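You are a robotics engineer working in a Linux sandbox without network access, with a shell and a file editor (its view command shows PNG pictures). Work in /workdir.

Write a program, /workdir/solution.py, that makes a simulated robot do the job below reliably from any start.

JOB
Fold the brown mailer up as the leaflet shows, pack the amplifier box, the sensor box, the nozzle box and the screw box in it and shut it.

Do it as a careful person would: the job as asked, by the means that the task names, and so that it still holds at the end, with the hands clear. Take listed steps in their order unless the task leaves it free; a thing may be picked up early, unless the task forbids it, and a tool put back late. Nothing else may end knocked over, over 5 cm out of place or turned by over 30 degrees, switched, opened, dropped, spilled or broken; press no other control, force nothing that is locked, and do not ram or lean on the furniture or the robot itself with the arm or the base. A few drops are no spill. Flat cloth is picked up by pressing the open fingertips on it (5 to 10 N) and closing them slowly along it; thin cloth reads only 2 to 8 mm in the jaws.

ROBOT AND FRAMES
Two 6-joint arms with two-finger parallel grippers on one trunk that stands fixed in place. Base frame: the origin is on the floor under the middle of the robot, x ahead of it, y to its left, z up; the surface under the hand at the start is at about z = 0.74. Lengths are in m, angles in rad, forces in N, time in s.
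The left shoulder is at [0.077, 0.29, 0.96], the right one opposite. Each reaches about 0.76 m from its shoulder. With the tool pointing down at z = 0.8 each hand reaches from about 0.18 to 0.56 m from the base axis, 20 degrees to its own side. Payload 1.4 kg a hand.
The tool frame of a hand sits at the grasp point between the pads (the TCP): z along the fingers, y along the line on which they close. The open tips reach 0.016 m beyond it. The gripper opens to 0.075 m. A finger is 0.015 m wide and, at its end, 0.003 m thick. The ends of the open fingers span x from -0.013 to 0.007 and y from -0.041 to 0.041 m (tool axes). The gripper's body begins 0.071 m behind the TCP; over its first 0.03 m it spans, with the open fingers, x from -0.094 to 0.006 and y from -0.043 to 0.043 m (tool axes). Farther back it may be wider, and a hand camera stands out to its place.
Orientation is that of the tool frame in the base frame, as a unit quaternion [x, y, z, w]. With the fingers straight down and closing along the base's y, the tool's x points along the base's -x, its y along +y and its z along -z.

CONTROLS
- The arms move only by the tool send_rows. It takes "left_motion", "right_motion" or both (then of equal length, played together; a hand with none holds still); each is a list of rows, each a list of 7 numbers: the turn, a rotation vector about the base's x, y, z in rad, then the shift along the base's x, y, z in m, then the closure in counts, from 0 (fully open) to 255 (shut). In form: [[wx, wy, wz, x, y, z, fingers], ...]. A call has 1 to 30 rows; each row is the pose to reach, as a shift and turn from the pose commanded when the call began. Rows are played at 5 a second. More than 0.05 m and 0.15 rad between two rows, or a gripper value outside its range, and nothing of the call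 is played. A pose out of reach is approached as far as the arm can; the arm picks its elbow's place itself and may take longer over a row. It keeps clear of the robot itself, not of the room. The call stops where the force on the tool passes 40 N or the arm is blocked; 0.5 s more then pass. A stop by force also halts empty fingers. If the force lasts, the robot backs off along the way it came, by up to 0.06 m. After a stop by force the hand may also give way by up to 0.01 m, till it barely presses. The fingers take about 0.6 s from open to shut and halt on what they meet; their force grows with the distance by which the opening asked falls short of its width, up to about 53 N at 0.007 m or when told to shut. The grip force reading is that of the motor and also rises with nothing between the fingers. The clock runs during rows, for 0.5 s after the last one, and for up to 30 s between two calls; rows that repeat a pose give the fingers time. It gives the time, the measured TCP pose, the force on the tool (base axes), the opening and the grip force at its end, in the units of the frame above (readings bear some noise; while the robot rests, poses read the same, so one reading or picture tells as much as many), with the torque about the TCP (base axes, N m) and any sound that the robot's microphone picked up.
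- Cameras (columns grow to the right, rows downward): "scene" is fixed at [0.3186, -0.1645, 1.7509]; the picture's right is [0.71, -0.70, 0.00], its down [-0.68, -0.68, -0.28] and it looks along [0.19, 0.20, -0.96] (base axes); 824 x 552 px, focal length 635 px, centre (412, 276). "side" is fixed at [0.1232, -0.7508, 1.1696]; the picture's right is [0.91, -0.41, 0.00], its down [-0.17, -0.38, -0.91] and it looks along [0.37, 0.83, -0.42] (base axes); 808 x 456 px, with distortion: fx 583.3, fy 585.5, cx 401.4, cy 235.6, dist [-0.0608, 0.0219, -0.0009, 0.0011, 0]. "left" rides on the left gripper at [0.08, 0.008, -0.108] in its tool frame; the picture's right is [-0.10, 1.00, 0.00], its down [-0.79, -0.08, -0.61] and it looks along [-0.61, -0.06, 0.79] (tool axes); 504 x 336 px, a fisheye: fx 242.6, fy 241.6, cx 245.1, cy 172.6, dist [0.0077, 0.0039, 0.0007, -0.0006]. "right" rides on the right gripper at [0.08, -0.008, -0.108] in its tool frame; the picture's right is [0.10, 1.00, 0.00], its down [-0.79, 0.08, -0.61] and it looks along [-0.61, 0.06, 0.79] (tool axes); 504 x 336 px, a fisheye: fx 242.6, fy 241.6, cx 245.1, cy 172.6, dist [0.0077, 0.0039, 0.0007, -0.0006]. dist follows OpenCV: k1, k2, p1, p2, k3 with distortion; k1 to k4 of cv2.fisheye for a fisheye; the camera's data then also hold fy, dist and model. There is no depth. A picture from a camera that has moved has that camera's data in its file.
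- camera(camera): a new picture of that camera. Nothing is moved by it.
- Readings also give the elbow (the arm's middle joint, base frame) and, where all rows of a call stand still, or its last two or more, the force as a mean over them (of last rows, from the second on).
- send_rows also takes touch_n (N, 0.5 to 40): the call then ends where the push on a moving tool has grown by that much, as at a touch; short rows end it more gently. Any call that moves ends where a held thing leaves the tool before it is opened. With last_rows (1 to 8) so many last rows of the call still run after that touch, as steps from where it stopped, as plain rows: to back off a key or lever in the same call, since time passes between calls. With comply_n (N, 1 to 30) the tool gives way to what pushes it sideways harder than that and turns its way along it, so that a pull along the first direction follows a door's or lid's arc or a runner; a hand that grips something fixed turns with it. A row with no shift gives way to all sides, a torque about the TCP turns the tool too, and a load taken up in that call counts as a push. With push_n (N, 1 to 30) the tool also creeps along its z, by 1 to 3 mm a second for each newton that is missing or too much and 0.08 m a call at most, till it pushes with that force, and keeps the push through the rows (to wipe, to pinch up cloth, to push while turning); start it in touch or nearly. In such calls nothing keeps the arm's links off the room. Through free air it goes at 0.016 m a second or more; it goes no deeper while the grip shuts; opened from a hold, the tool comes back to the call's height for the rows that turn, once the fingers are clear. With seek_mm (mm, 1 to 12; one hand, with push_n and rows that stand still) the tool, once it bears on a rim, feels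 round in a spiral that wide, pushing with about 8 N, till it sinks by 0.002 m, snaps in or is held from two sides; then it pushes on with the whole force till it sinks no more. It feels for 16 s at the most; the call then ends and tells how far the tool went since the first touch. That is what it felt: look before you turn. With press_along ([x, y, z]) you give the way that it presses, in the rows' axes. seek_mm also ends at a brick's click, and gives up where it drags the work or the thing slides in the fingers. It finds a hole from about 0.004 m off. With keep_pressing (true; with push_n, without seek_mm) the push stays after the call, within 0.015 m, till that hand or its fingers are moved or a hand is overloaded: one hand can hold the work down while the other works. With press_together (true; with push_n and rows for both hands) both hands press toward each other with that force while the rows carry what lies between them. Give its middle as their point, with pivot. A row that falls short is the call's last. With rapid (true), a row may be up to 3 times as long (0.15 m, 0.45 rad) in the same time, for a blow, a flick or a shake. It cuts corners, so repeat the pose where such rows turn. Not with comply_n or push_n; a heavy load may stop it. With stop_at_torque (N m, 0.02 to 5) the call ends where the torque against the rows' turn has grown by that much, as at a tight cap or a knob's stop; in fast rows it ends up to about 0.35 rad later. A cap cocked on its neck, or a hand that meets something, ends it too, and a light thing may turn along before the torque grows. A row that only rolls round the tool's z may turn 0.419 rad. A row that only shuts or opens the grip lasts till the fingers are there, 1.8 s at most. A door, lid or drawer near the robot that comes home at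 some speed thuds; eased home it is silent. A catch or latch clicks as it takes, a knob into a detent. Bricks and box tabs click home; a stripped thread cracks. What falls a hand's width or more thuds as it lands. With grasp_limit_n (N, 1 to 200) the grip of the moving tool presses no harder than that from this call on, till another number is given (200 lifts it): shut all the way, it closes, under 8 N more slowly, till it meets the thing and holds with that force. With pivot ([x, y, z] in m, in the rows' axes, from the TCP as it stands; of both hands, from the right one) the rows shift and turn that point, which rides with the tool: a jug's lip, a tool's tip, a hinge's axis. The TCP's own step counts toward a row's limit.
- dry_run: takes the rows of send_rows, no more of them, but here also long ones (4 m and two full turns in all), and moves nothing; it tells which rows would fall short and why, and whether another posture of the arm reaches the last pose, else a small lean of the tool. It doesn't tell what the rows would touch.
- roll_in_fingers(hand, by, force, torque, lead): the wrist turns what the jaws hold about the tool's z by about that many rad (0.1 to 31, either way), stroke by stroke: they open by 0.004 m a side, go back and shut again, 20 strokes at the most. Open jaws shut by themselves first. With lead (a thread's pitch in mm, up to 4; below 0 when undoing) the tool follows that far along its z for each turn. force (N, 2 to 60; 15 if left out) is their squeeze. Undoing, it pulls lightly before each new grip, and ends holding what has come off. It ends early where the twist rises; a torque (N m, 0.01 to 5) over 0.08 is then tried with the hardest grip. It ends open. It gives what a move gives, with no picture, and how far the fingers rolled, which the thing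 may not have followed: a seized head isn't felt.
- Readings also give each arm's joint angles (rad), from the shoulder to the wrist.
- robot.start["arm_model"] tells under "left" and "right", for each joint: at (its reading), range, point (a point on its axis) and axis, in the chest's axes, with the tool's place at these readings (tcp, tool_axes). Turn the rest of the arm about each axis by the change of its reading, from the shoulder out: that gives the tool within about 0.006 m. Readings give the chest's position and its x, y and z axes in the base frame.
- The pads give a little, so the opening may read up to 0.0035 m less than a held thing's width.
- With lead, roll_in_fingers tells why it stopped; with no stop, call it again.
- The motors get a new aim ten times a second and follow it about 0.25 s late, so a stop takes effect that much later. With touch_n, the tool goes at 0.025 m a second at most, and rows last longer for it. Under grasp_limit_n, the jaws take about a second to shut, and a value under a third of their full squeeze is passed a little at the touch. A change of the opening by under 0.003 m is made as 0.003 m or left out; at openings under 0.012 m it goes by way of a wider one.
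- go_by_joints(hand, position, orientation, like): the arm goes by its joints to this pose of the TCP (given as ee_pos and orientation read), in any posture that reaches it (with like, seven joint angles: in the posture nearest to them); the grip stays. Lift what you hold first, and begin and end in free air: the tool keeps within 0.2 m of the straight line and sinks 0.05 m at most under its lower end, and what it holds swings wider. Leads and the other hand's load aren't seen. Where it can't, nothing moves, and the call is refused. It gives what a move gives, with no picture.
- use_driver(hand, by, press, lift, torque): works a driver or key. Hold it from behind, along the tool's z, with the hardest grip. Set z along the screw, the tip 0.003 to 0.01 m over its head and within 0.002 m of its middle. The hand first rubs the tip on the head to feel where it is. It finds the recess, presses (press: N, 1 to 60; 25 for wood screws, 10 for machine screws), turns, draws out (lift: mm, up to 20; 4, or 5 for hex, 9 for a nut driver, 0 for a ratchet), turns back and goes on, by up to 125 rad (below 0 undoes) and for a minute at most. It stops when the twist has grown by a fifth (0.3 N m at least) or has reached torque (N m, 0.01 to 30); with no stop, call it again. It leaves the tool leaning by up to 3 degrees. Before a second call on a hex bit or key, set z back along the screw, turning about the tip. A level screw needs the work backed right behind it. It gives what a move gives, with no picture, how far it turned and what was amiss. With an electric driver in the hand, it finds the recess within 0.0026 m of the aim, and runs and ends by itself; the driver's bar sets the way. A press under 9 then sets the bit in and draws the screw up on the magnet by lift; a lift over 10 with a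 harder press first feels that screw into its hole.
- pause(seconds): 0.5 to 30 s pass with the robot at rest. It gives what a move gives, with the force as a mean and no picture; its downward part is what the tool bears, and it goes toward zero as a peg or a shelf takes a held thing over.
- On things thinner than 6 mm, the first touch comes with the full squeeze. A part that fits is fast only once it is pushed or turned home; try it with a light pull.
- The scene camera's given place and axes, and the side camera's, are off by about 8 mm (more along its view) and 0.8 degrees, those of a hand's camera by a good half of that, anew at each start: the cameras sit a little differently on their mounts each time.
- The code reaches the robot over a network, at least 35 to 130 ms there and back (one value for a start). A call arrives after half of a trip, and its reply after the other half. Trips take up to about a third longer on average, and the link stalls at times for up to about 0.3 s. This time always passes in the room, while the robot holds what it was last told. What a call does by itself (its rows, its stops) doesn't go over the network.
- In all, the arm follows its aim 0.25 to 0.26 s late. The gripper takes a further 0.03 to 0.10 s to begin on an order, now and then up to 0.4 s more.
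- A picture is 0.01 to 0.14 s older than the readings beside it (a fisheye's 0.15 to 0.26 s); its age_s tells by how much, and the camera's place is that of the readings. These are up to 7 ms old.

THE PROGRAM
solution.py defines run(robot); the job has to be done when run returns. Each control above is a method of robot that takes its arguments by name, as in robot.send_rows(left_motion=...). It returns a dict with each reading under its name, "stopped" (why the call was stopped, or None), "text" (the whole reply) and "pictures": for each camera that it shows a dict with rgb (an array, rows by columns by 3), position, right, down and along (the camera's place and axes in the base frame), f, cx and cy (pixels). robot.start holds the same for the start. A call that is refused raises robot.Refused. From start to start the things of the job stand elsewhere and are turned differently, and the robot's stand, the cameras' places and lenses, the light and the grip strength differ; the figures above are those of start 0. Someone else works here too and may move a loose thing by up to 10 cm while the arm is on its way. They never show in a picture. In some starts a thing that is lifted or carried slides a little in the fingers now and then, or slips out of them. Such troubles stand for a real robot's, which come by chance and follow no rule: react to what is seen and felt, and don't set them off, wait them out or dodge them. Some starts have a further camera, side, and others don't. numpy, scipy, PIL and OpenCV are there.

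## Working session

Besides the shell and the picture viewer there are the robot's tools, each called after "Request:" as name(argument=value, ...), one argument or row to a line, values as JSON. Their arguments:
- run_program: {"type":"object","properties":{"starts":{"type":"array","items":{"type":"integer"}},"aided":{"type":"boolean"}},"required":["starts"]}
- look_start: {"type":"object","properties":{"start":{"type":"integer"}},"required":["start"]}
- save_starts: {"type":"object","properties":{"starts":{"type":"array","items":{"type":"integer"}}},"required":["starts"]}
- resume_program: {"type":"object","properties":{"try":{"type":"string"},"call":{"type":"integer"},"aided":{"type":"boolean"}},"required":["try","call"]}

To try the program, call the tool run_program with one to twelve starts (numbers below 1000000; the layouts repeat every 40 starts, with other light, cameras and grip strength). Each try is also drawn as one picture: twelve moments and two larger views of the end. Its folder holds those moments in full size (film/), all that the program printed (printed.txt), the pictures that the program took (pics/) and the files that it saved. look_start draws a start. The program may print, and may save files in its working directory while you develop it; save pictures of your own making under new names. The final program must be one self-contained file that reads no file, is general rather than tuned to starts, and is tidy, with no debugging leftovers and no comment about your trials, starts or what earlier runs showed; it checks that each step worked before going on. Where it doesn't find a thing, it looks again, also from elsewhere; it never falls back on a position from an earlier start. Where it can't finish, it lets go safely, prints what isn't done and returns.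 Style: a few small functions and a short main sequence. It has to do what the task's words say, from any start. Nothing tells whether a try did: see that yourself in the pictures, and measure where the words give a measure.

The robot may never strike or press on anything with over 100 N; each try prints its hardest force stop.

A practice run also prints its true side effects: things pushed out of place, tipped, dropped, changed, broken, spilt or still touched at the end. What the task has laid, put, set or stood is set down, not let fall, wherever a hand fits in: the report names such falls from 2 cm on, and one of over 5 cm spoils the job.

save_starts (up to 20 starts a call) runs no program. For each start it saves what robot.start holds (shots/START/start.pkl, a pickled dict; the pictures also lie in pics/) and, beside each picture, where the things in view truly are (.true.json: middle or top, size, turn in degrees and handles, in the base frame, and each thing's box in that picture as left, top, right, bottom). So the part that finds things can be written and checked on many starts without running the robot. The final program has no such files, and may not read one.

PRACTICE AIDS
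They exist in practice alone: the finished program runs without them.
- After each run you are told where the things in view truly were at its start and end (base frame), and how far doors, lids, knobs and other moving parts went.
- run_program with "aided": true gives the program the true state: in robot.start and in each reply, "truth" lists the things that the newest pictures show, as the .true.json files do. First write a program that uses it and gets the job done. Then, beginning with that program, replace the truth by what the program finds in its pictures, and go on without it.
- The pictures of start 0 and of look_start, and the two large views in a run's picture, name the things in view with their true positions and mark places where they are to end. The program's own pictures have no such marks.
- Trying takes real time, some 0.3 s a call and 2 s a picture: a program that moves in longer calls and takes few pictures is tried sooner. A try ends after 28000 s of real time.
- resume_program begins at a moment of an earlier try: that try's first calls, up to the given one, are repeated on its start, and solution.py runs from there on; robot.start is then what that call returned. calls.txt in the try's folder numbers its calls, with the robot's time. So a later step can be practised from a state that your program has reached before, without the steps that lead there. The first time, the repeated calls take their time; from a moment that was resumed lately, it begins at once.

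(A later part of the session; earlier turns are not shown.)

```bash
cd /workdir && cat src/c_vision.py src/d_calib.py src/e_model.py src/dev.py mk.py
```

```text
# ---------------------------------------------------------------- cameras

class View:
    """A picture with its camera's lens and pose."""

    def __init__(self, data, T=None):
        self.data, self.rgb = data, data["rgb"]
        self.given = pose(square(np.c_[data["right"], data["down"], data["along"]]), data["position"])
        self.T = self.given if T is None else T
        colour = self.rgb.astype(np.float32) + 8
        self.grey = cv2.GaussianBlur(colour.mean(2), (0, 0), 0.6)
        self.brown = cv2.GaussianBlur((colour[..., 0] - colour[..., 2]) / colour.sum(2), (0, 0), 0.7)

    def project(self, points, T=None):
        x, y, z = np.moveaxis(apply(inverse(self.T if T is None else T), points), -1, 0)
        d = self.data
        if d.get("model") == "fisheye":
            r = np.hypot(x, y) + 1e-12
            angle = np.arctan2(r, z)
            scale = angle * np.polyval(np.r_[d["dist"][::-1], 1], angle ** 2) / r
            a, b = x * scale, y * scale
        else:
            a, b = x / np.maximum(z, 0.01), y / np.maximum(z, 0.01)
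            if "dist" in d:
                k1, k2, p1, p2, k3 = d["dist"]
                r2 = np.minimum(a * a + b * b, 2)
                scale = np.polyval([k3, k2, k1, 1], r2)
                a, b = (a * scale + 2 * p1 * a * b + p2 * (r2 + 2 * a * a),
                        b * scale + p1 * (r2 + 2 * b * b) + 2 * p2 * a * b)
        return np.stack([d["cx"] + d["f"] * a, d["cy"] + d.get("fy", d["f"]) * b], -1)

    def inside(self, pixels, border=3):
        height, width = self.grey.shape
        return ((pixels > border) & (pixels < [width - border, height - border])).all(-1)

    def sample(self, image, pixels):
        return map_coordinates(image, [pixels[..., 1] - 0.5, pixels[..., 0] - 0.5], order=1, mode="nearest")

    def plan(self, image, xs, ys, z=TABLE):
        """The picture as seen from straight above, on a level plane: rows are x, columns y."""
        x, y = np.meshgrid(xs, ys, indexing="ij")
        pixels = (self.project(np.stack([x, y, np.full_like(x, z)], -1)) - 0.5).astype(np.float32)
        return cv2.remap(image, pixels[..., 0], pixels[..., 1], cv2.INTER_LINEAR)


def nudge(T, x):
    return pose(turn(x[:3]) @ T[:3, :3], T[:3, 3] + x[3:])


# ---------------------------------------------------------------- the flat blank

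HALF_OUTLINE = MM * np.array([
    (-101.5, 0), (-104, 6.5), (-111.7, 9.5), (-111.7, 90), (-110, 90), (-108, 116), (-94, 140.5),
    (-61, 140.5), (-57, 136), (-57, 91.5), (-55.3, 91.5), (-55.3, 152.5), (-51.5, 153),
    (-48.8, 214.5), (-37, 214.5), (-37, 217.5), (-21, 217.5), (-21, 214.5), (21, 214.5),
    (21, 217.5), (37, 217.5), (37, 214.5), (48.8, 214.5), (51.5, 153), (55.3, 152.5),
    (55.3, 91.5), (57, 91.5), (57, 136), (61, 140.5), (94, 140.5), (108, 116), (110, 90),
    (112, 90), (112, 83), (114.5, 83), (117, 94), (122, 104), (131, 114), (143, 123), (159, 132),
    (194, 132), (209.5, 84.5), (217, 83), (217, 78.5), (250, 78.5), (263.5, 73), (270, 58), (270, 0)])
OUTLINE = np.r_[HALF_OUTLINE, HALF_OUTLINE[-2:0:-1] * [1, -1]]


def within(polygon, point):
    """How far a point lies inside a polygon; below zero outside."""
    return cv2.pointPolygonTest(np.float32(polygon / MM), tuple(map(float, point / MM)), True) * MM


def rim_points(polygon, step=0.004):
    """Points along a polygon's longer sides, with their outward normals."""
    found = []
    for a, b in zip(polygon, np.roll(polygon, -1, 0)):
        length, along = np.linalg.norm(b - a), unit(b - a)
        normal = np.array([-along[1], along[0]])
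        if length > 0.012:
            found += [np.r_[a + along * t, normal] for t in np.arange(0.003, length - 0.002, step)]
    found = np.array([f for f in found if within(polygon, f[:2] + 0.006 * f[2:]) < -0.003])
    return found[:, :2], found[:, 2:]


RIM, RIM_NORMALS = rim_points(OUTLINE)


def rim_hits(view, camera, reach):
    """Where brown ends near the blank's outline, for a camera pose in the blank's frame."""
    facing = ((camera[:2, 3] - RIM) * RIM_NORMALS).sum(1) > 0
    points = np.c_[RIM, np.where(facing, 0.0005, CARD)]
    pixels = view.project(points, camera)
    out = np.c_[RIM_NORMALS, np.zeros(len(RIM))] * MM
    along = view.project(points + np.cross(out, [0, 0, 1]), camera) - pixels
    normals = along[:, ::-1] * [1, -1] / np.linalg.norm(along, axis=1)[:, None]
    normals *= np.sign((normals * (view.project(points + out, camera) - pixels)).sum(1))[:, None]
    offsets = np.arange(-reach - 2, reach + 2.01, 0.25)
    line = pixels[:, None] + normals[:, None] * offsets[None, :, None]
    brown, grey = view.sample(view.brown, line), view.sample(view.grey, line)
    fall = (brown[:, :-16] - brown[:, 16:] > 0.07) & (grey[:, 16:] > 0.6 * grey[:, :-16])
    slope = (brown[:, 5:-11] - brown[:, 11:-5]) * fall
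    good = (slope.max(1) > 0) & view.inside(pixels)
    hits = pixels + normals * offsets[slope.argmax(1) + 8][:, None]
    return points[good], hits[good], normals[good]


def fit_outline(view, camera, place, size, reaches):
    """Fit the numbers x so that the outline, seen from place(camera, x), lies on the picture's.
    Returns the camera's pose in the blank's frame and how many points agree."""
    for reach in reaches:
        points, hits, normals = rim_hits(view, camera, reach)
        if len(points) < 30:
            return camera, 0
        fit = least_squares(lambda x: ((view.project(points, place(camera, x)) - hits) * normals).sum(1),
                            np.zeros(size), loss="cauchy", f_scale=max(0.5, reach / 5), x_scale="jac")
        camera = place(camera, fit.x)
    return camera, int((np.abs(fit.fun) < 1).sum())


def slide(camera, x):
    return pose(turn([0, 0, x[2]]), [x[0], x[1], 0]) @ camera


def find_blank(view):
    """The flat blank's pose in a picture from above, or None."""
    cell, half = 0.004, 72
    xs, ys = np.arange(-0.15, 1.0, cell), np.arange(-0.7, 0.7, cell)
    bright = view.grey > 0.45 * np.median(view.grey[view.grey > np.percentile(view.grey, 50)])
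    brown = view.plan(np.clip((view.brown - 0.09) / 0.05, -1, 1).astype(np.float32) * bright, xs, ys)
    best = -np.inf, None
    for yaw in np.radians(np.arange(0, 360, 4)):
        shape = np.zeros((2 * half + 1,) * 2, np.float32)
        corners = OUTLINE @ turn([0, 0, yaw])[:2, :2].T / cell + half
        cv2.fillPoly(shape, [np.int32(np.round(corners[:, ::-1]))], 1)
        shape = 2 * shape - cv2.dilate(shape, np.ones((13, 13)))
        _, score, _, (j, i) = cv2.minMaxLoc(cv2.matchTemplate(brown, shape, cv2.TM_CCORR))
        if score > best[0]:
            best = score, flat(xs[i + half], ys[j + half], yaw)
    camera, agree = fit_outline(view, inverse(best[1]) @ view.T, slide, 3, (10, 6, 4))
    return view.T @ inverse(camera) if agree > 60 else None


# ---------------------------------------------------------------- calibration

APEX = np.array([0.0045, 0.0025, 0.0])
LOOKS = [(0, 0, 0, 30, 40), (50, 35, -60, 0, 90), (-40, 30, -120, 20, 100), (-75, 45, -90, -10, 60),
         (-30, 40, -20, -30, -20), (40, 25, 30, -20, -40), (85, 15, -90, 10, -10), (0, 40, -70, 50, -30),
         (-55, 10, 60, -10, 110), (20, 20, 150, 0, 130)]


def rest_pose(arm):
    return pose(attitude(), [0.24, 0.44 * arm.side, 0.95])


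def park(hands, *arms):
    """Lift the hands and take them aside, out of the cameras' way."""
    arms = arms or hands.both
    hands.travel({arm: [shifted(arm.goal, [0, 0, max(0.0, 0.92 - arm.goal[2, 3])]), rest_pose(arm)]
                  for arm in arms})


def find_apex(views, guess):
    """The pixel of a fingertip's point, which stays dark in all of a hand's pictures."""
    grey = np.median([v.grey for v in views], 0)
    column, row = np.int32(guess)
    patch = cv2.resize(grey[row - 16:row + 20, column - 16:column + 16], None, fx=8, fy=8,
                       interpolation=cv2.INTER_CUBIC)
    dark = patch < (np.percentile(patch, 4) + np.percentile(patch, 70)) / 2
    _, labels, stats, _ = cv2.connectedComponentsWithStats(np.uint8(dark))
    rows, columns = np.nonzero(labels == 1 + stats[1:, cv2.CC_STAT_AREA].argmax())
    top = rows < rows.min() + 12
    return np.array([column - 16 + (columns[top].mean() + 0.5) / 8, row - 16 + rows.min() / 8])


def fit_lens(views, nominal):
    """The hand camera's true pose on the hand, from where it sees the open fingertips."""
    tips = np.array([APEX * [1, s, 1] + [0, s * OPEN / 2, 0] for s in (-1, 1)])
    seen = np.array([find_apex(views, p) for p in views[0].project(tips, nominal)])
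    fit = least_squares(lambda x: np.r_[(views[0].project(tips, nudge(nominal, x)) - seen).ravel() / 0.3,
                                        x[:3] / 0.004, x[3:] / 0.003], np.zeros(6))
    return nudge(nominal, fit.x)


def look_poses(arm, blank):
    """Varied poses from which the hand's camera sees the blank."""
    for yaw, lean, toward, dx, dy in LOOKS:
        place = [min(blank[0, 3], 0.44) + dx * MM, blank[1, 3] + dy * MM * arm.side, TABLE + 0.09]
        for back in np.arange(0, 0.13, 0.02):
            T = pose(attitude(yaw * arm.side, lean, toward * arm.side),
                     place + back * np.array([-0.5, arm.side, 0]))
            if arm.solve(T, arm.home, margin=0.08)[1] < MM:
                yield T
                break


def survey(hands, arm, blank):
    """Look at the blank from many postures. Returns the joints and camera pose for each."""
    views, shots, lags = [], [], []
    friction, arm.friction = arm.friction, np.zeros(6)
    for T in look_poses(arm, blank):
        before = arm.goal_joints
        try:
            hands.jump(arm, T)
        except hands.robot.Refused:
            arm.goal_joints = before
            continue
        view = View(hands.picture(arm.name))
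        views.append(view)
        lags.append(arm.goal_joints - arm.offset - arm.joints)
        nominal = inverse(arm.reading) @ view.given
        guess = inverse(blank) @ view.given
        if shots:
            guess = inverse(blank) @ drift @ view.given
        camera, agree = fit_outline(view, guess, slide, 3, (30, 18))
        camera, agree = fit_outline(view, camera, nudge, 6, (14, 8, 4, 3, 2))
        if agree > 90:
            shots.append((arm.joints, camera))
            drift = blank @ camera @ inverse(view.given)
    if len(shots) < 4:
        raise Failed(f"the {arm.name} camera did not see the blank often enough")
    arm.friction = 0.9 * (friction + 2 * np.median(np.abs(lags), 0)) / 3
    arm.lens = fit_lens(views, nominal)
    return shots


def fit_arms(arms, shots, blank):
    """Fit both arms' joint offsets and the blank's pose to the surveys."""
    def residuals(x):
        place = flat(*x[:3])
        out = [(x[:3] - start) / [0.02, 0.02, 0.05]]
        for arm, e in zip(arms, x[3:].reshape(2, -1)):
            out += [e[:6] / 0.025, e[6:9] / 0.002, e[9:12] / 0.005, e[12:] / 0.0007]
            for joints, camera in shots[arm]:
                seen = place @ camera @ inverse(arm.lens) @ pose(turn(e[9:12]), e[12:])
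                told = shifted(arm.chain(joints + e[:6])[0], e[6:9])
                out += [(seen[:3, 3] - told[:3, 3]) / 0.0011, turn_of(seen[:3, :3] @ told[:3, :3].T) / 0.006]
        return np.concatenate(out)

    start = np.r_[blank[:2, 3], yaw_of(blank)]
    x = least_squares(residuals, np.r_[start, np.zeros(30)], loss="soft_l1", f_scale=1.5).x
    for arm, e in zip(arms, x[3:].reshape(2, -1)):
        arm.goal_joints = arm.goal_joints - arm.offset + e[:6]
        arm.offset, arm.base = e[:6], e[6:9]
        arm.lens = inverse(pose(turn(e[9:12]), e[12:])) @ arm.lens
        arm.goal = arm.forward(arm.goal_joints)
    return flat(*x[:3])


def calibrate(hands):
    """Use the blank as a target to correct the arms and the scene camera.
    Returns the blank's pose and the scene camera's."""
    for arm in hands.both:
        hands.jump(arm, rest_pose(arm))
    scene = View(hands.picture("scene"))
    blank = find_blank(scene)
    if blank is None:
        raise Failed("the blank was not found")
    shots = {}
    for arm in hands.both:
        shots[arm] = survey(hands, arm, blank)
        hands.jump(arm, rest_pose(arm))
    true_blank = fit_arms(hands.both, shots, blank)
    camera, _ = fit_outline(scene, inverse(blank) @ scene.T, nudge, 6, (4, 3, 2))
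    return true_blank, true_blank @ camera


# ---------------------------------------------------------------- the mailer's panels

def mirrored(half):
    return half + [(u, -v) for u, v in reversed(half)]


def panel_table():
    """Each panel's parent, a point of its crease, its outward direction and its outline, in mm."""
    panels = {
        "floor": (None, (0, 0), (1, 0), mirrored([(-54, 93.2), (54, 93.2)])),
        "front": ("floor", (-54, 0), (-1, 0), mirrored([(-101.5, 0.1), (-104, 6.5), (-111.7, 9.5), (-111.7, 90), (-54, 90)])),
        "back": ("floor", (54, 0), (1, 0), mirrored([(54, 90), (112, 90)])),
        "lid": ("back", (112, 0), (1, 0), mirrored([(112, 82), (217, 82)])),
        "flap": ("lid", (217, 0), (1, 0), mirrored([(217, 78.5), (250, 78.5), (263.5, 73), (270, 58)]))}
    ear = [(57, 90), (57, 136), (61, 140.5), (94, 140.5), (108, 116), (110, 90)]
    for name, parent, crease, outline in (
            ("front ear", "front", 90, [(-u, v) for u, v in ear]),
            ("back ear", "back", 90, ear),
            ("wing", "lid", 82, [(114.5, 82), (117, 94), (122, 104), (131, 114), (143, 123), (159, 132),
                                 (194, 132), (209.5, 84.5), (209.5, 82)]),
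            ("outer", "floor", 93.2, [(-55.3, 93.2), (-55.3, 151.3), (55.3, 151.3), (55.3, 93.2)]),
            ("top", "outer", 151.3, [(-51.5, 151.3), (-51.5, 158.1), (51.5, 158.1), (51.5, 151.3)]),
            ("inner", "top", 158.1, [(-51.3, 158.1), (-48.8, 214.5), (48.8, 214.5), (51.3, 158.1)])):
        for side in (1, -1):
            panels[name, side] = (parent if parent in panels else (parent, side), (0, side * crease), (0, side),
                                  [(u, side * v) for u, v in outline])
    return panels


PANELS = panel_table()


class Mailer:
    """Where the mailer lies and how far each crease is bent, in degrees."""

    def __init__(self, place, angles=None):
        self.place, self.angles = place, {name: 0.0 for name in PANELS} | (angles or {})

    def bent(self, angles):
        return Mailer(self.place, self.angles | angles)

    def frame(self, name):
        """What takes a panel's points from where they lie in the flat blank to where they are."""
        parent, point, (du, dv), _ = PANELS[name]
        if parent is None:
            return self.place
        return self.frame(parent) @ about(np.r_[point, 1.5] * MM, [dv, -du, 0], np.radians(self.angles[name]))

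    def point(self, name, u, v, z=0):
        return apply(self.frame(name), MM * np.array([u, v, z]))

    def outward(self, name):
        return self.frame(name)[:3, :2] @ PANELS[name][2]

    def normal(self, name):
        """The way a panel moves as it is folded."""
        return self.frame(name)[:3, 2]
# ---- dev only
import pickle, base64, zlib
np.set_printoptions(precision=1, suppress=True, linewidth=200)
class Spy:
    def __init__(s, robot, n=0):
        s.r, s.n, s.start, s.Refused, s.T, s.log, s.last = robot, n, robot.start, robot.Refused, {}, [], robot.start
        s.note(robot.start)
    def note(s, r):
        for t in r.get('truth', []): s.T[t['name'].replace('brown mailer ', '')] = dict(t, n=s.n)
    def __getattr__(s, k):
        def f(**a):
            s.n += 1
            r = getattr(s.r, k)(**a); s.note(r)
            if 'left_force' in r: s.last = r
            if r.get('stopped'): print('  STOP', s.n, k, r['stopped'][:75])
            odd = [l for l in r['text'].split('\n') if k != 'camera' and not l.startswith(('left_', 'right_', 'chest', 'time_s', 'left joints', 'right joints', 'stops so far', 'stopped in'))]
            if odd: print('  TXT', s.n, odd)
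            return r
        return f
SHORT = {'front wall':'F','back wall':'B','lid':'lid','tuck flap':'flap'}
for _s in ('left','right'):
    for _a,_b in (('front ear','fe'),('back ear','be'),('outer wall','o'),('wall top','t'),('inner wall','i'),('lid wing','w')): SHORT[_s+' '+_a]=_s[0].upper()+_b
def true_mailer(spy):
    b = spy.T['brown mailer']; return flat(*b['centre'][:2], np.radians(b['yaw'] + 90))
def report(H, label='', M=None, arms=()):
    spy = H.robot; b = spy.T.get('brown mailer')
    s = ' '.join(f"{SHORT[k]}={t['now']:.0f}" + ('' if t['n'] == spy.n else '?') for k, t in spy.T.items() if k in SHORT and abs(t['now']) > .6)
    print(f'[{spy.n}] {label}:', s, '|', b and (b['centre'], b['yaw'] + 90, b['tilt']))
    for a in arms:
        print('     ', a.name, 'tip', apply(inverse(M), a.true_pose()[:3, 3]) / MM, 'goal', apply(inverse(M), a.goal[:3, 3]) / MM, 'F', a.force @ M[:3, :3], 'w %.1f' % (a.width / MM), 'g %.1f' % spy.last[a.name+'_finger_force'], 'rot %.1f' % np.degrees(gap(a.goal, a.true_pose())[1]))
def snap(H, *names):
    k = H.robot.n
    for n in names:
        p = H.picture(n); cv2.imwrite(f's{k:03d}_{n}.jpg', p['rgb'][..., ::-1], [cv2.IMWRITE_JPEG_QUALITY, 95])
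def save(H, name, **extra):
    d = dict(n=H.robot.n, arms=[a.__dict__ for a in H.both], extra=extra, T=H.robot.T)
    pickle.dump(d, open(f'ck_{name}.pkl', 'wb')); print('checkpoint', name, H.robot.n)
def load(robot):
    d = pickle.loads(zlib.decompress(base64.b64decode(CKPT)))
    H = Hands.__new__(Hands); H.robot = Spy(robot, d['n']); H.heard = ''; H.robot.T = d['T']
    H.both = tuple(Arm.__new__(Arm) for _ in range(2)); H.left, H.right = H.both
    for a, x in zip(H.both, d['arms']): a.push = SLACK; a.lapsed = False; a.lost = True; a.bearing = FINGERTIPS; a.__dict__.update(x)
    return H, d['extra']
def trace(H, M, cuts, cams=(), minlen=4):
    """Split the next long moves at these waypoint numbers and report."""
    def move(paths, **k):
        n = max(map(len, paths.values()))
        if n < minlen: return Hands.move(H, paths, **k)
        cs = [0] + [c for c in cuts if c < n] + [n]
        for a, b in zip(cs, cs[1:]):
            r = Hands.move(H, {arm: p[a:b] or [arm.goal] for arm, p in paths.items()}, **k)
            if cams: snap(H, *cams)
            report(H, 'wp%d' % b, M, list(paths))
            if r: return r
    H.move = move
def untrace(H): H.__dict__.pop('move', None)
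KEYS = {'F':'front','B':'back','lid':'lid','flap':'flap'}
for _s,_g in (('L',1),('R',-1)):
    for _a,_b in (('fe','front ear'),('be','back ear'),('o','outer'),('t','top'),('i','inner'),('w','wing')): KEYS[_s+_a]=(_b,_g)
def truth(H, *cams):
    snap(H, *(cams or ('scene','side'))); spy=H.robot
    return Mailer(true_mailer(spy), {KEYS[SHORT[k]]: t['now'] for k, t in spy.T.items() if k in SHORT})
def dbg(H,label,cams=('side',)):
    snap(H,*cams); report(H,label,true_mailer(H.robot),[a for a in H.both if np.linalg.norm(a.push)>0])
def res(H,a,label):
    print('   ',H.robot.n,a.name,label,'miss',(a.true_pose()[:3,3]-a.goal[:3,3])/MM,'dq',np.round(np.degrees(a.goal_joints-a.offset-a.joints),2).tolist(),'lead',np.round(np.degrees(a.lead),1).tolist(),'w %.1f g %.1f'%(a.width/MM,H.robot.last[a.name+'_finger_force']))
# usage: mk.py exp.py [checkpoint.pkl]
import sys,glob,base64,zlib,pickle
s=''.join(open(f).read() for f in sorted(glob.glob('/workdir/src/[a-z]_*.py')))
open('/workdir/lib.py','w').write(s+open('/workdir/src/dev.py').read())
if len(sys.argv)>1:
    s+=open('/workdir/src/dev.py').read()
    if len(sys.argv)>2:
        b=open(sys.argv[2],'rb').read(); s+=f"CKPT={base64.b64encode(zlib.compress(b))!r}\n"; print('resume at call',pickle.loads(b)['n'])
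    s+=open(sys.argv[1]).read(); compile(s,'s','exec'); open('/workdir/solution.py','w').write(s)
```

```bash
cd /workdir && cat src/g_fold.py src/h_sides.py
```

```text
# ---------------------------------------------------------------- folding

DOWN = np.array([0, 0, -1.0])


def at(frame, x, y, z, yaw=0, lean=0, toward=0, pad=0.0):
    """A hand's pose in a frame, in mm and degrees. With pad, the place is that of the point so
    far along the closing line, as a rule one fingertip."""
    return frame @ pose(attitude(yaw, lean, toward), MM * np.array([x, y, z])) @ pose(p=[0, -pad * MM, 0])


def along(frame, *force):
    return frame[:3, :3] @ np.array(force, float)


def polar(radius, degrees):
    return radius * np.cos(np.radians(degrees)), radius * np.sin(np.radians(degrees))


def turned(frame, degrees):
    return frame @ pose(turn([0, 0, np.radians(degrees)]))


def above(T, height):
    return shifted(T, [0, 0, height * MM])


def landing(T):
    """The last centimetre of a way down, in steps short enough for a soft touch."""
    return [above(T, height) for height in (14, 11, 8, 5, 2.5, 0)]


def edge_lift(R, side, shapes, panel, spot, crease, squeeze, opening=OPEN):
    """The path on which an open hand's outer pad bears on a flat panel's edge and carries it up.
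    shapes are the mailers that it passes through."""
    def hand(shape, out=0.0):
        return pose(R, shape.point(panel, *spot) + out * MM * shape.outward(panel) - R[:, 1] * side * opening / 2)

    first, inward = shapes[0], -shapes[0].outward(panel)
    path = [(above(hand(first, 7), 50), opening), *landing(hand(first, 7)), 3 * DOWN,
            (hand(first), 0.6 * squeeze * inward + 3 * DOWN), (hand(first, -2), squeeze * inward + 2 * DOWN)]
    path += [(hand(shape, -2), squeeze * unit((crease - shape.point(panel, *spot)) * [1, 1, 0.6]))
             for shape in shapes[1:]]
    return path + [SLACK, hand(shapes[3], 25)]


def run_paths(hands, paths, speed=0.07):
    """Go to the paths' beginnings briskly and follow them with care."""
    return (hands.move({arm: path[:1] for arm, path in paths.items()}, speed=0.2)
            or hands.move({arm: path[1:] for arm, path in paths.items()}, speed=speed))


def press_path(T, push):
    return [(above(T, 70), SHUT), *landing(T), push]


def drag(hands, points, places, force=5):
    """Press each hand's shut fingers on a point of the mailer and take it through these places."""
    paths = {}
    for arm, point in points.items():
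        R = attitude(-90 * arm.side, 20, -90 * arm.side)
        track = [pose(R, apply(place, np.r_[point, CARD + MM])) for place in places]
        down = np.array([0, 0, -force])
        paths[arm] = [(above(track[0], 70), SHUT), *landing(track[0]), down]
        paths[arm] += [(B, down + 0.55 * force * unit(B[:3, 3] - A[:3, 3])) for A, B in zip(track, track[1:])]
        paths[arm] += [track[-1], down, SLACK, above(track[-1], 70)]
    hands.move({arm: path[:1] for arm, path in paths.items()}, speed=0.2)
    hands.move({arm: path[1:] for arm, path in paths.items()}, speed=0.08)


SPOTS = MM * np.array([(u, side * v) for u, v in ((-83, 115), (83, 115), (0, 135), (0, 180), (175, 105), (240, 50))
                       for side in (1, -1)])


def stroke(hands, mailer, goal, near, force=7):
    """Drag the flat blank toward a goal, turning it by 50 degrees at most. The fingers hold best
    on small panels far from the middle."""
    share = min(1, np.radians(50) / (gap(mailer, goal)[1] + 1e-9))
    places = [between(mailer, goal, t) for t in np.linspace(0, share, 7)]
    tracks = np.array([apply(place, np.c_[SPOTS, np.zeros(len(SPOTS))]) for place in places])
    beyond = np.maximum(0, near - tracks[..., 0].min(0)) + np.maximum(0, tracks[..., 0].max(0) - 0.56)
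    points = {arm: SPOTS[np.argmax((arm.side * tracks[..., 1]).min(0) - 10 * beyond)] for arm in hands.both}
    drag(hands, points, places, force)


def touch(shape, panel, spot, R, force=0, drag=0):
    """A waypoint on which shut fingers push a panel on, sliding toward its crease if there is drag."""
    return pose(R, shape.point(panel, *spot)), force * (shape.normal(panel) - drag * shape.outward(panel))


def back_off(T, by):
    return T @ pose(p=[0, 0, -by * MM])


# ---------------------------------------------------------------- back and front wall, lid to one side

RISE = [(50, 60, 7, 0), (70, 60, 7, 0), (90, 58, 7.5, 0), (110, 54, 8, 0.2), (130, 46, 8, 0.45)]
FLATTEN = [(140, 27, 13, 0.45), (147, 22, 22, 0.45)]
EASE = [(138, 27, 6, 0.45), (125, 35, 2, 0.45), (105, 45, 0, 0), (80, 55, 0, 0), (55, 58, 0, 0)]


def lid_and_front_hand(hands, mailer):
    return (hands.left, hands.right) if mailer.place[1, 0] > 0 else (hands.right, hands.left)


def facing(mailer, yaw, lean, toward):
    """A hand's attitude, counted from the mailer's axis that points away from the robot."""
    return turned(mailer.place, -90 * np.sign(mailer.place[1, 0]))[:3, :3] @ attitude(yaw, lean, toward)


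def inward(mailer, arm, lean):
    return facing(mailer, 0, lean, -90 * arm.side)


def wall_arc(mailer, arm, wall, spot, rows):
    return [touch(mailer.bent({wall: angle}), wall, spot, inward(mailer, arm, lean), force, drag)
            for angle, lean, force, drag in rows]


def flatten_wall(hands, mailer, arm, wall, spot):
    """Press a wall down and keep it there till its crease has set."""
    hands.move({arm: wall_arc(mailer, arm, wall, spot, FLATTEN)}, speed=0.04)
    hands.robot.pause(seconds=20)
    dbg(hands, 'flat')
    hands.move({arm: wall_arc(mailer, arm, wall, spot, EASE)}, speed=0.07)
    hands.move({arm: [back_off(arm.goal, 60), shifted(back_off(arm.goal, 60), [0, 0.12 * arm.side, 0])]}, speed=0.15)


def swing_lid(hands, mailer, arm):
    """Raise the tuck flap's edge off the table, take the flap and swing the lid and back wall up by it."""
    shapes = [mailer.bent({"back": min(0.3 * a, 5), "lid": a - min(0.3 * a, 5), "flap": min(0.3 * a, 7)})
              for a in (0, 3, 7, 12, 18, 24, 30, 36, 40)]
    path = edge_lift(inward(mailer, arm, 7), arm.side, shapes, "flap", (270, 0), mailer.point("back", 54, 0, 1.5), 10.5)
    run_paths(hands, {arm: path[:10]})
    hands.move({arm: path[10:]}, speed=0.1)
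    dbg(hands, 'lifted')
    R = inward(mailer, arm, 60)
    ready, under = (pose(R, mailer.point("floor", u, 0, 6) - arm.side * R[:, 1] * 0.0275) for u in (290, 242))
    hands.move({arm: [(above(ready, 45), 0.055), above(ready, 15)]})
    hands.move({arm: [ready, under]}, speed=0.04)

    def swung(back, lid, force=1):
        shape = mailer.bent({"back": back, "lid": lid})
        return (pose(inward(mailer, arm, max(18, 90 - back - lid)), shape.point("flap", 237, 0, 1.5)),
                force * (3 * shape.normal("flap") + 2 * shape.outward("flap")))

    hands.move({arm: [(swung(8, 12)[0], 0.015), SHUT, swung(10, 14, 0), swung(25, 15), swung(45, 15), swung(75, 12)]}, speed=0.1)
    dbg(hands, 'swung')
    hands.move({arm: [swung(45, 12, 0), 0.05, back_off(swung(45, 12)[0], 70)]})


def fold_back(hands, mailer):
    arm, holder = lid_and_front_hand(hands, mailer)
    u = mailer.place[:3, 0]
    R = inward(mailer, holder, 58)
    run_paths(hands, {holder: press_path(pose(R, mailer.point("floor", -10, 0, 4)), 15 * DOWN + 5 * u)})
    swing_lid(hands, mailer, arm)
    dbg(hands, 'let go')
    hands.move({arm: [(wall_arc(mailer, arm, "back", (304, 0), [(25, 50, 0, 0)])[0][0], SHUT),
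                      *wall_arc(mailer, arm, "back", (224, 0), [(10, 60, 0, 0)]),
                      *wall_arc(mailer, arm, "back", (109, 0), [(28, 60, 0, 0)])]}, speed=0.15)
    hands.move({arm: wall_arc(mailer, arm, "back", (104, 0), RISE + [(138, 30, 15, 0.45)])})
    dbg(hands, '138')
    shape = mailer.bent({"back": 138})
    hands.move({holder: [SLACK, back_off(holder.goal, 90),
                         *[touch(shape.bent({"lid": a}), "lid", (207, 0), R, 0) for a in (10,)],
                         *[touch(shape.bent({"lid": a}), "lid", (207, 0), R, 0)[0] for a in (-15,)],
                         (touch(shape.bent({"lid": -40}), "lid", (207, 0), R, 0)[0], -2.5 * shape.bent({"lid": -40}).normal("lid"))]})
    hands.robot.pause(seconds=10)
    dbg(hands, 'lid back')
    hands.move({holder: [(back_off(holder.goal, 170), SLACK)]})
    flatten_wall(hands, mailer, arm, "back", (104, 0))
    park(hands)


def fold_front(hands, mailer, look):
    lifter, arm = lid_and_front_hand(hands, mailer)
    spot = lambda r: (-54 - r, -30 * lifter.side)
    slope = 90 - mailer.angles["back"] - mailer.angles["lid"]
    grip = pose(turn(mailer.place[:3, 1] * np.radians(slope)) @ facing(mailer, 0, 10, 0), mailer.point("flap", 240, 0, 1.5))
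    hands.move({lifter: [(above(back_off(grip, 50), 20), OPEN)],
                arm: [(wall_arc(mailer, arm, "front", spot(110), [(25, 60, 0, 0)])[0][0], SHUT)]}, speed=0.2)
    hands.move({lifter: [grip, SHUT, grip, above(grip, 70)]})
    dbg(hands, 'lifted')
    hands.move({arm: wall_arc(mailer, arm, "front", spot(80), [(4, 60, 0, 0)])
                + wall_arc(mailer, arm, "front", spot(30), [(10, 60, 0, 0)])}, speed=0.08)
    hands.move({lifter: [above(grip, 4), 0.03, OPEN, back_off(grip, 60)]})
    dbg(hands, 'propped')
    mailer = look(mailer)
    hold = pose(facing(mailer, 0, 25, 0), mailer.point("floor", 9, 10 * lifter.side, 4))
    hands.move({lifter: [(above(hold, 230), SHUT), above(hold, 30)]})
    hands.move({lifter: [above(hold, 24), above(hold, 20), above(hold, 17), *landing(hold), 17 * DOWN]}, speed=0.07)
    dbg(hands, 'held')
    mailer = look(mailer)
    hands.move({arm: wall_arc(mailer, arm, "front", spot(46), [(15, 60, 3, 0), (25, 60, 6, 0), (37, 60, 7, 0)] + RISE + [(139, 44, 13, 0.45)])}, speed=0.07)
    dbg(hands, '130')
    hands.move({lifter: [SLACK, above(lifter.goal, 230)]})
    flatten_wall(hands, mailer, arm, "front", spot(51))
    park(hands)


def turn_upright(hands, mailer, place):
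    """Lift the mailer by its tuck flap and set it down at this place."""
    arm = lid_and_front_hand(hands, mailer)[0]

    def grip(share):
        shape = Mailer(between(mailer.place, place, share), mailer.angles)
        return shape.frame("flap") @ pose(turn([0, np.radians(87), 0]) @ attitude(-90 * arm.side, 67, -90 * arm.side),
                                          MM * np.array([243, 40 * arm.side, 1.5]))

    hands.move({arm: [(above(back_off(grip(0), 30), 50), OPEN)]}, speed=0.2)
    hands.move({arm: [grip(0), SHUT, grip(0), *[above(grip(share), 55) for share in (0, 0.33, 0.66, 1)],
                      above(grip(1), 3), 0.03, OPEN, above(back_off(grip(1), 60), 40)]})
    park(hands)


# ---------------------------------------------------------------- ears and side walls, lid away from the robot

def astride(mailer, side, inward, forward):
    """The attitude of a hand that comes from one side, with its closing line across the side wall."""
    return mailer.place[:3, :3] @ turn([-side * np.radians(inward), 0, 0]) @ attitude(0, forward, 0)


def aside(mailer, T, side, v=230, z=170):
    """A pose moved out to one side of the mailer and up."""
    u = apply(inverse(mailer.place), T[:3, 3])[0]
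    return pose(T[:3, :3], apply(mailer.place, [u, side * v * MM, z * MM]))


def hold_floor(hands, mailer, arm, opening):
    """Press on the floor with spread fingers, which also keep the front and back wall from leaning in."""
    T = at(mailer.place, 0, 24 * arm.side, 4, -90 * arm.side, 40, -90 * arm.side)
    hands.move({arm: [(aside(mailer, T, arm.side), SHUT), above(back_off(T, 60), 70), above(T, 25)]}, speed=0.2)
    hands.move({arm: [above(T, 18), opening, *landing(T), 15 * DOWN]}, speed=0.07)


def leave_floor(hands, mailer, arm):
    T = arm.goal
    hands.move({arm: [SLACK, above(T, 8), 0.02, above(back_off(T, 60), 70), aside(mailer, T, arm.side)]}, speed=0.15)


EAR_ARCS = {"front ear": [(-70, 90, 35, 90), (-30, 90, 35, 90), (15, 90, 35, 90), (60, 90, 38, 90), (95, 90, 42, 90),
                          (118, 90, 45, 85), (138, 90, 45, 80)],
            "back ear": [(-72, 0, 58, 90), (-30, 0, 58, 90), (15, 0, 58, 88), (60, 20, 56, 80), (95, 50, 54, 70),
                         (118, 72, 52, 63), (136, 82, 49, 59)]}


def fold_ear(hands, mailer, arm, name):
    side, ear = arm.side, (name, arm.side)
    end = 1 if name == "back ear" else -1
    path = [touch(mailer.bent({ear: angle}), ear, (74 * end, 129 * side),
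                  mailer.place[:3, :3] @ attitude(-yaw * side, lean, -toward * side), 2 * (angle > -50))
            for angle, yaw, lean, toward in EAR_ARCS[name]]
    first, last = shifted(path[0][0], along(mailer.place, 0.014 * end, 0.004 * side, 0)), path[3][0]
    hands.move({arm: [(aside(mailer, first, side, 210, 110), SHUT), aside(mailer, first, side, 170, 40), first]}, speed=0.15)
    hands.move({arm: path}, speed=0.08)
    hands.robot.pause(seconds=15)
    hands.move({arm: [(path[-2][0], SLACK), path[-3][0], last]}, speed=0.06)
    hands.move({arm: [aside(mailer, last, side, 150, 45), aside(mailer, last, side, 200, 110)]}, speed=0.15)


def right_walls(hands, mailer, arm):
    """Push the front and the back wall up till their ears stand on the floor."""
    side = arm.side
    for wall, end, yaw, lean in (("front", -1, 90, 40), ("back", 1, 0, 68)):
        R = mailer.place[:3, :3] @ attitude(-yaw * side, lean, -90 * side)
        ready, near, home = (touch(mailer.bent({wall: angle}), wall, (90 * end, 76 * side), R, force)
                             for angle, force in ((45, 0), (75, 0), (94, 4)))
        first = shifted(ready[0], along(mailer.place, 0.005 * end, 0, 0.008))
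        hands.move({arm: [(aside(mailer, first, side, 200, 110), SHUT), aside(mailer, first, side, 140, 50), first]}, speed=0.15)
        hands.move({arm: [near, home, home[0], (first, SLACK)]}, speed=0.05)
        hands.move({arm: [aside(mailer, first, side, 140, 50), aside(mailer, first, side, 200, 110)]}, speed=0.15)


def rolled(mailer, side, outer, bend):
    return mailer.bent({("outer", side): outer, ("top", side): bend / 2, ("inner", side): bend / 2})


def lift_path(mailer, side, top, squeeze):
    shapes = [rolled(mailer, side, a - min(0.3 * a, 8), 2 * min(0.3 * a, 8)) for a in (0, 4, 9, 15, 22, 30, 38, 46) if a <= top]
    return edge_lift(astride(mailer, side, 9, 16), side, shapes, ("inner", side), (-8, side * 214.5),
                     mailer.point("floor", -8, side * 93, 1.5), squeeze, 0.045)


# The three creases' angles, how far from the last one the upper fingertip pushes, the opening,
# the hand's lean inward and forward, and the push.
HOOK = [(2, 0, 0, 66, 0, 52, 5, 0), (2, 0, 0, 40, 0, 54, 5, 0), (6, 0, 0, 22, 0, 56, 8, 0), (20, 3, 6, 22, 0, 58, 10, 2),
        (40, 5, 10, 22, 10, 58, 14, 2.5), (65, 5, 10, 22, 35, 58, 18, 3), (88, 8, 10, 22, 45, 58, 22, 4)]
TUCK = [(90, 25, 12, 22, 45, 56, 24, 7), (90, 50, 12, 22, 45, 48, 26, 7.5), (90, 75, 12, 22, 45, 35, 26, 8), (90, 95, 15, 22, 45, 22, 26, 8.5),
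        (90, 92, 45, 26, 36, 8, 28, 5), (90, 90, 75, 30, 20, 2, 32, 0)]


def side_path(mailer, side, rows):
    path, inner = [], ("inner", side)
    for *angles, reach, opening, lean, forward, force in rows:
        shape = mailer.bent(dict(zip((("outer", side), ("top", side), inner), angles)))
        R = astride(mailer, side, lean, forward)
        tip = shape.point(inner, 0, side * (158 + reach))
        path.append((pose(R, tip + R[:, 1] * side * opening * MM / 2), opening * MM, force * shape.normal(inner)))
    return path


def lift_side(hands, mailer, arm, rounds=((38, 9.5), (46, 9))):
    for top, squeeze in rounds:
        run_paths(hands, {arm: lift_path(mailer, arm.side, top, squeeze)})


def tuck_side(hands, mailer, arm):
    path = side_path(mailer, arm.side, HOOK + TUCK)
    first = shifted(path[0][0], along(mailer.place, 0, 0.012 * arm.side, 0))
    hands.move({arm: [(above(first, 40), SHUT), above(first, 12)]}, speed=0.2)
    hands.move({arm: path}, speed=0.07)


def seat_wall(hands, mailer, arm):
    """Pinch the double wall and press on it with the palm, till its tabs click into the floor."""
    def hand(u, z, forward):
        return pose(astride(mailer, arm.side, 0, forward), apply(mailer.place, MM * np.array([u, 90 * arm.side, z])))

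    home = hand(38, 13, 50)
    hands.move({arm: [(hand(15, 30, 38), 0.018, SLACK), hand(38, 26, 50), hand(38, 16, 50)]}, speed=0.05)
    hands.heard, arm.bearing = "", PALM
    for force in (24, 27, 30):
        hands.move({arm: [(home, 0.006, SLACK), SLACK, force * DOWN]})
        hands.move({arm: [(home, force * DOWN), 0.014, 0.014]})
        dbg(hands, 'pressed', (arm.name,))
        if hands.heard.count("click") > 1:
            break
    hands.move({arm: [(hand(38, 18, 50), SLACK), 0.04, hand(10, 85, 40), aside(mailer, hand(0, 0, 30), arm.side)]})
    arm.bearing = FINGERTIPS
    return "click" in hands.heard
```

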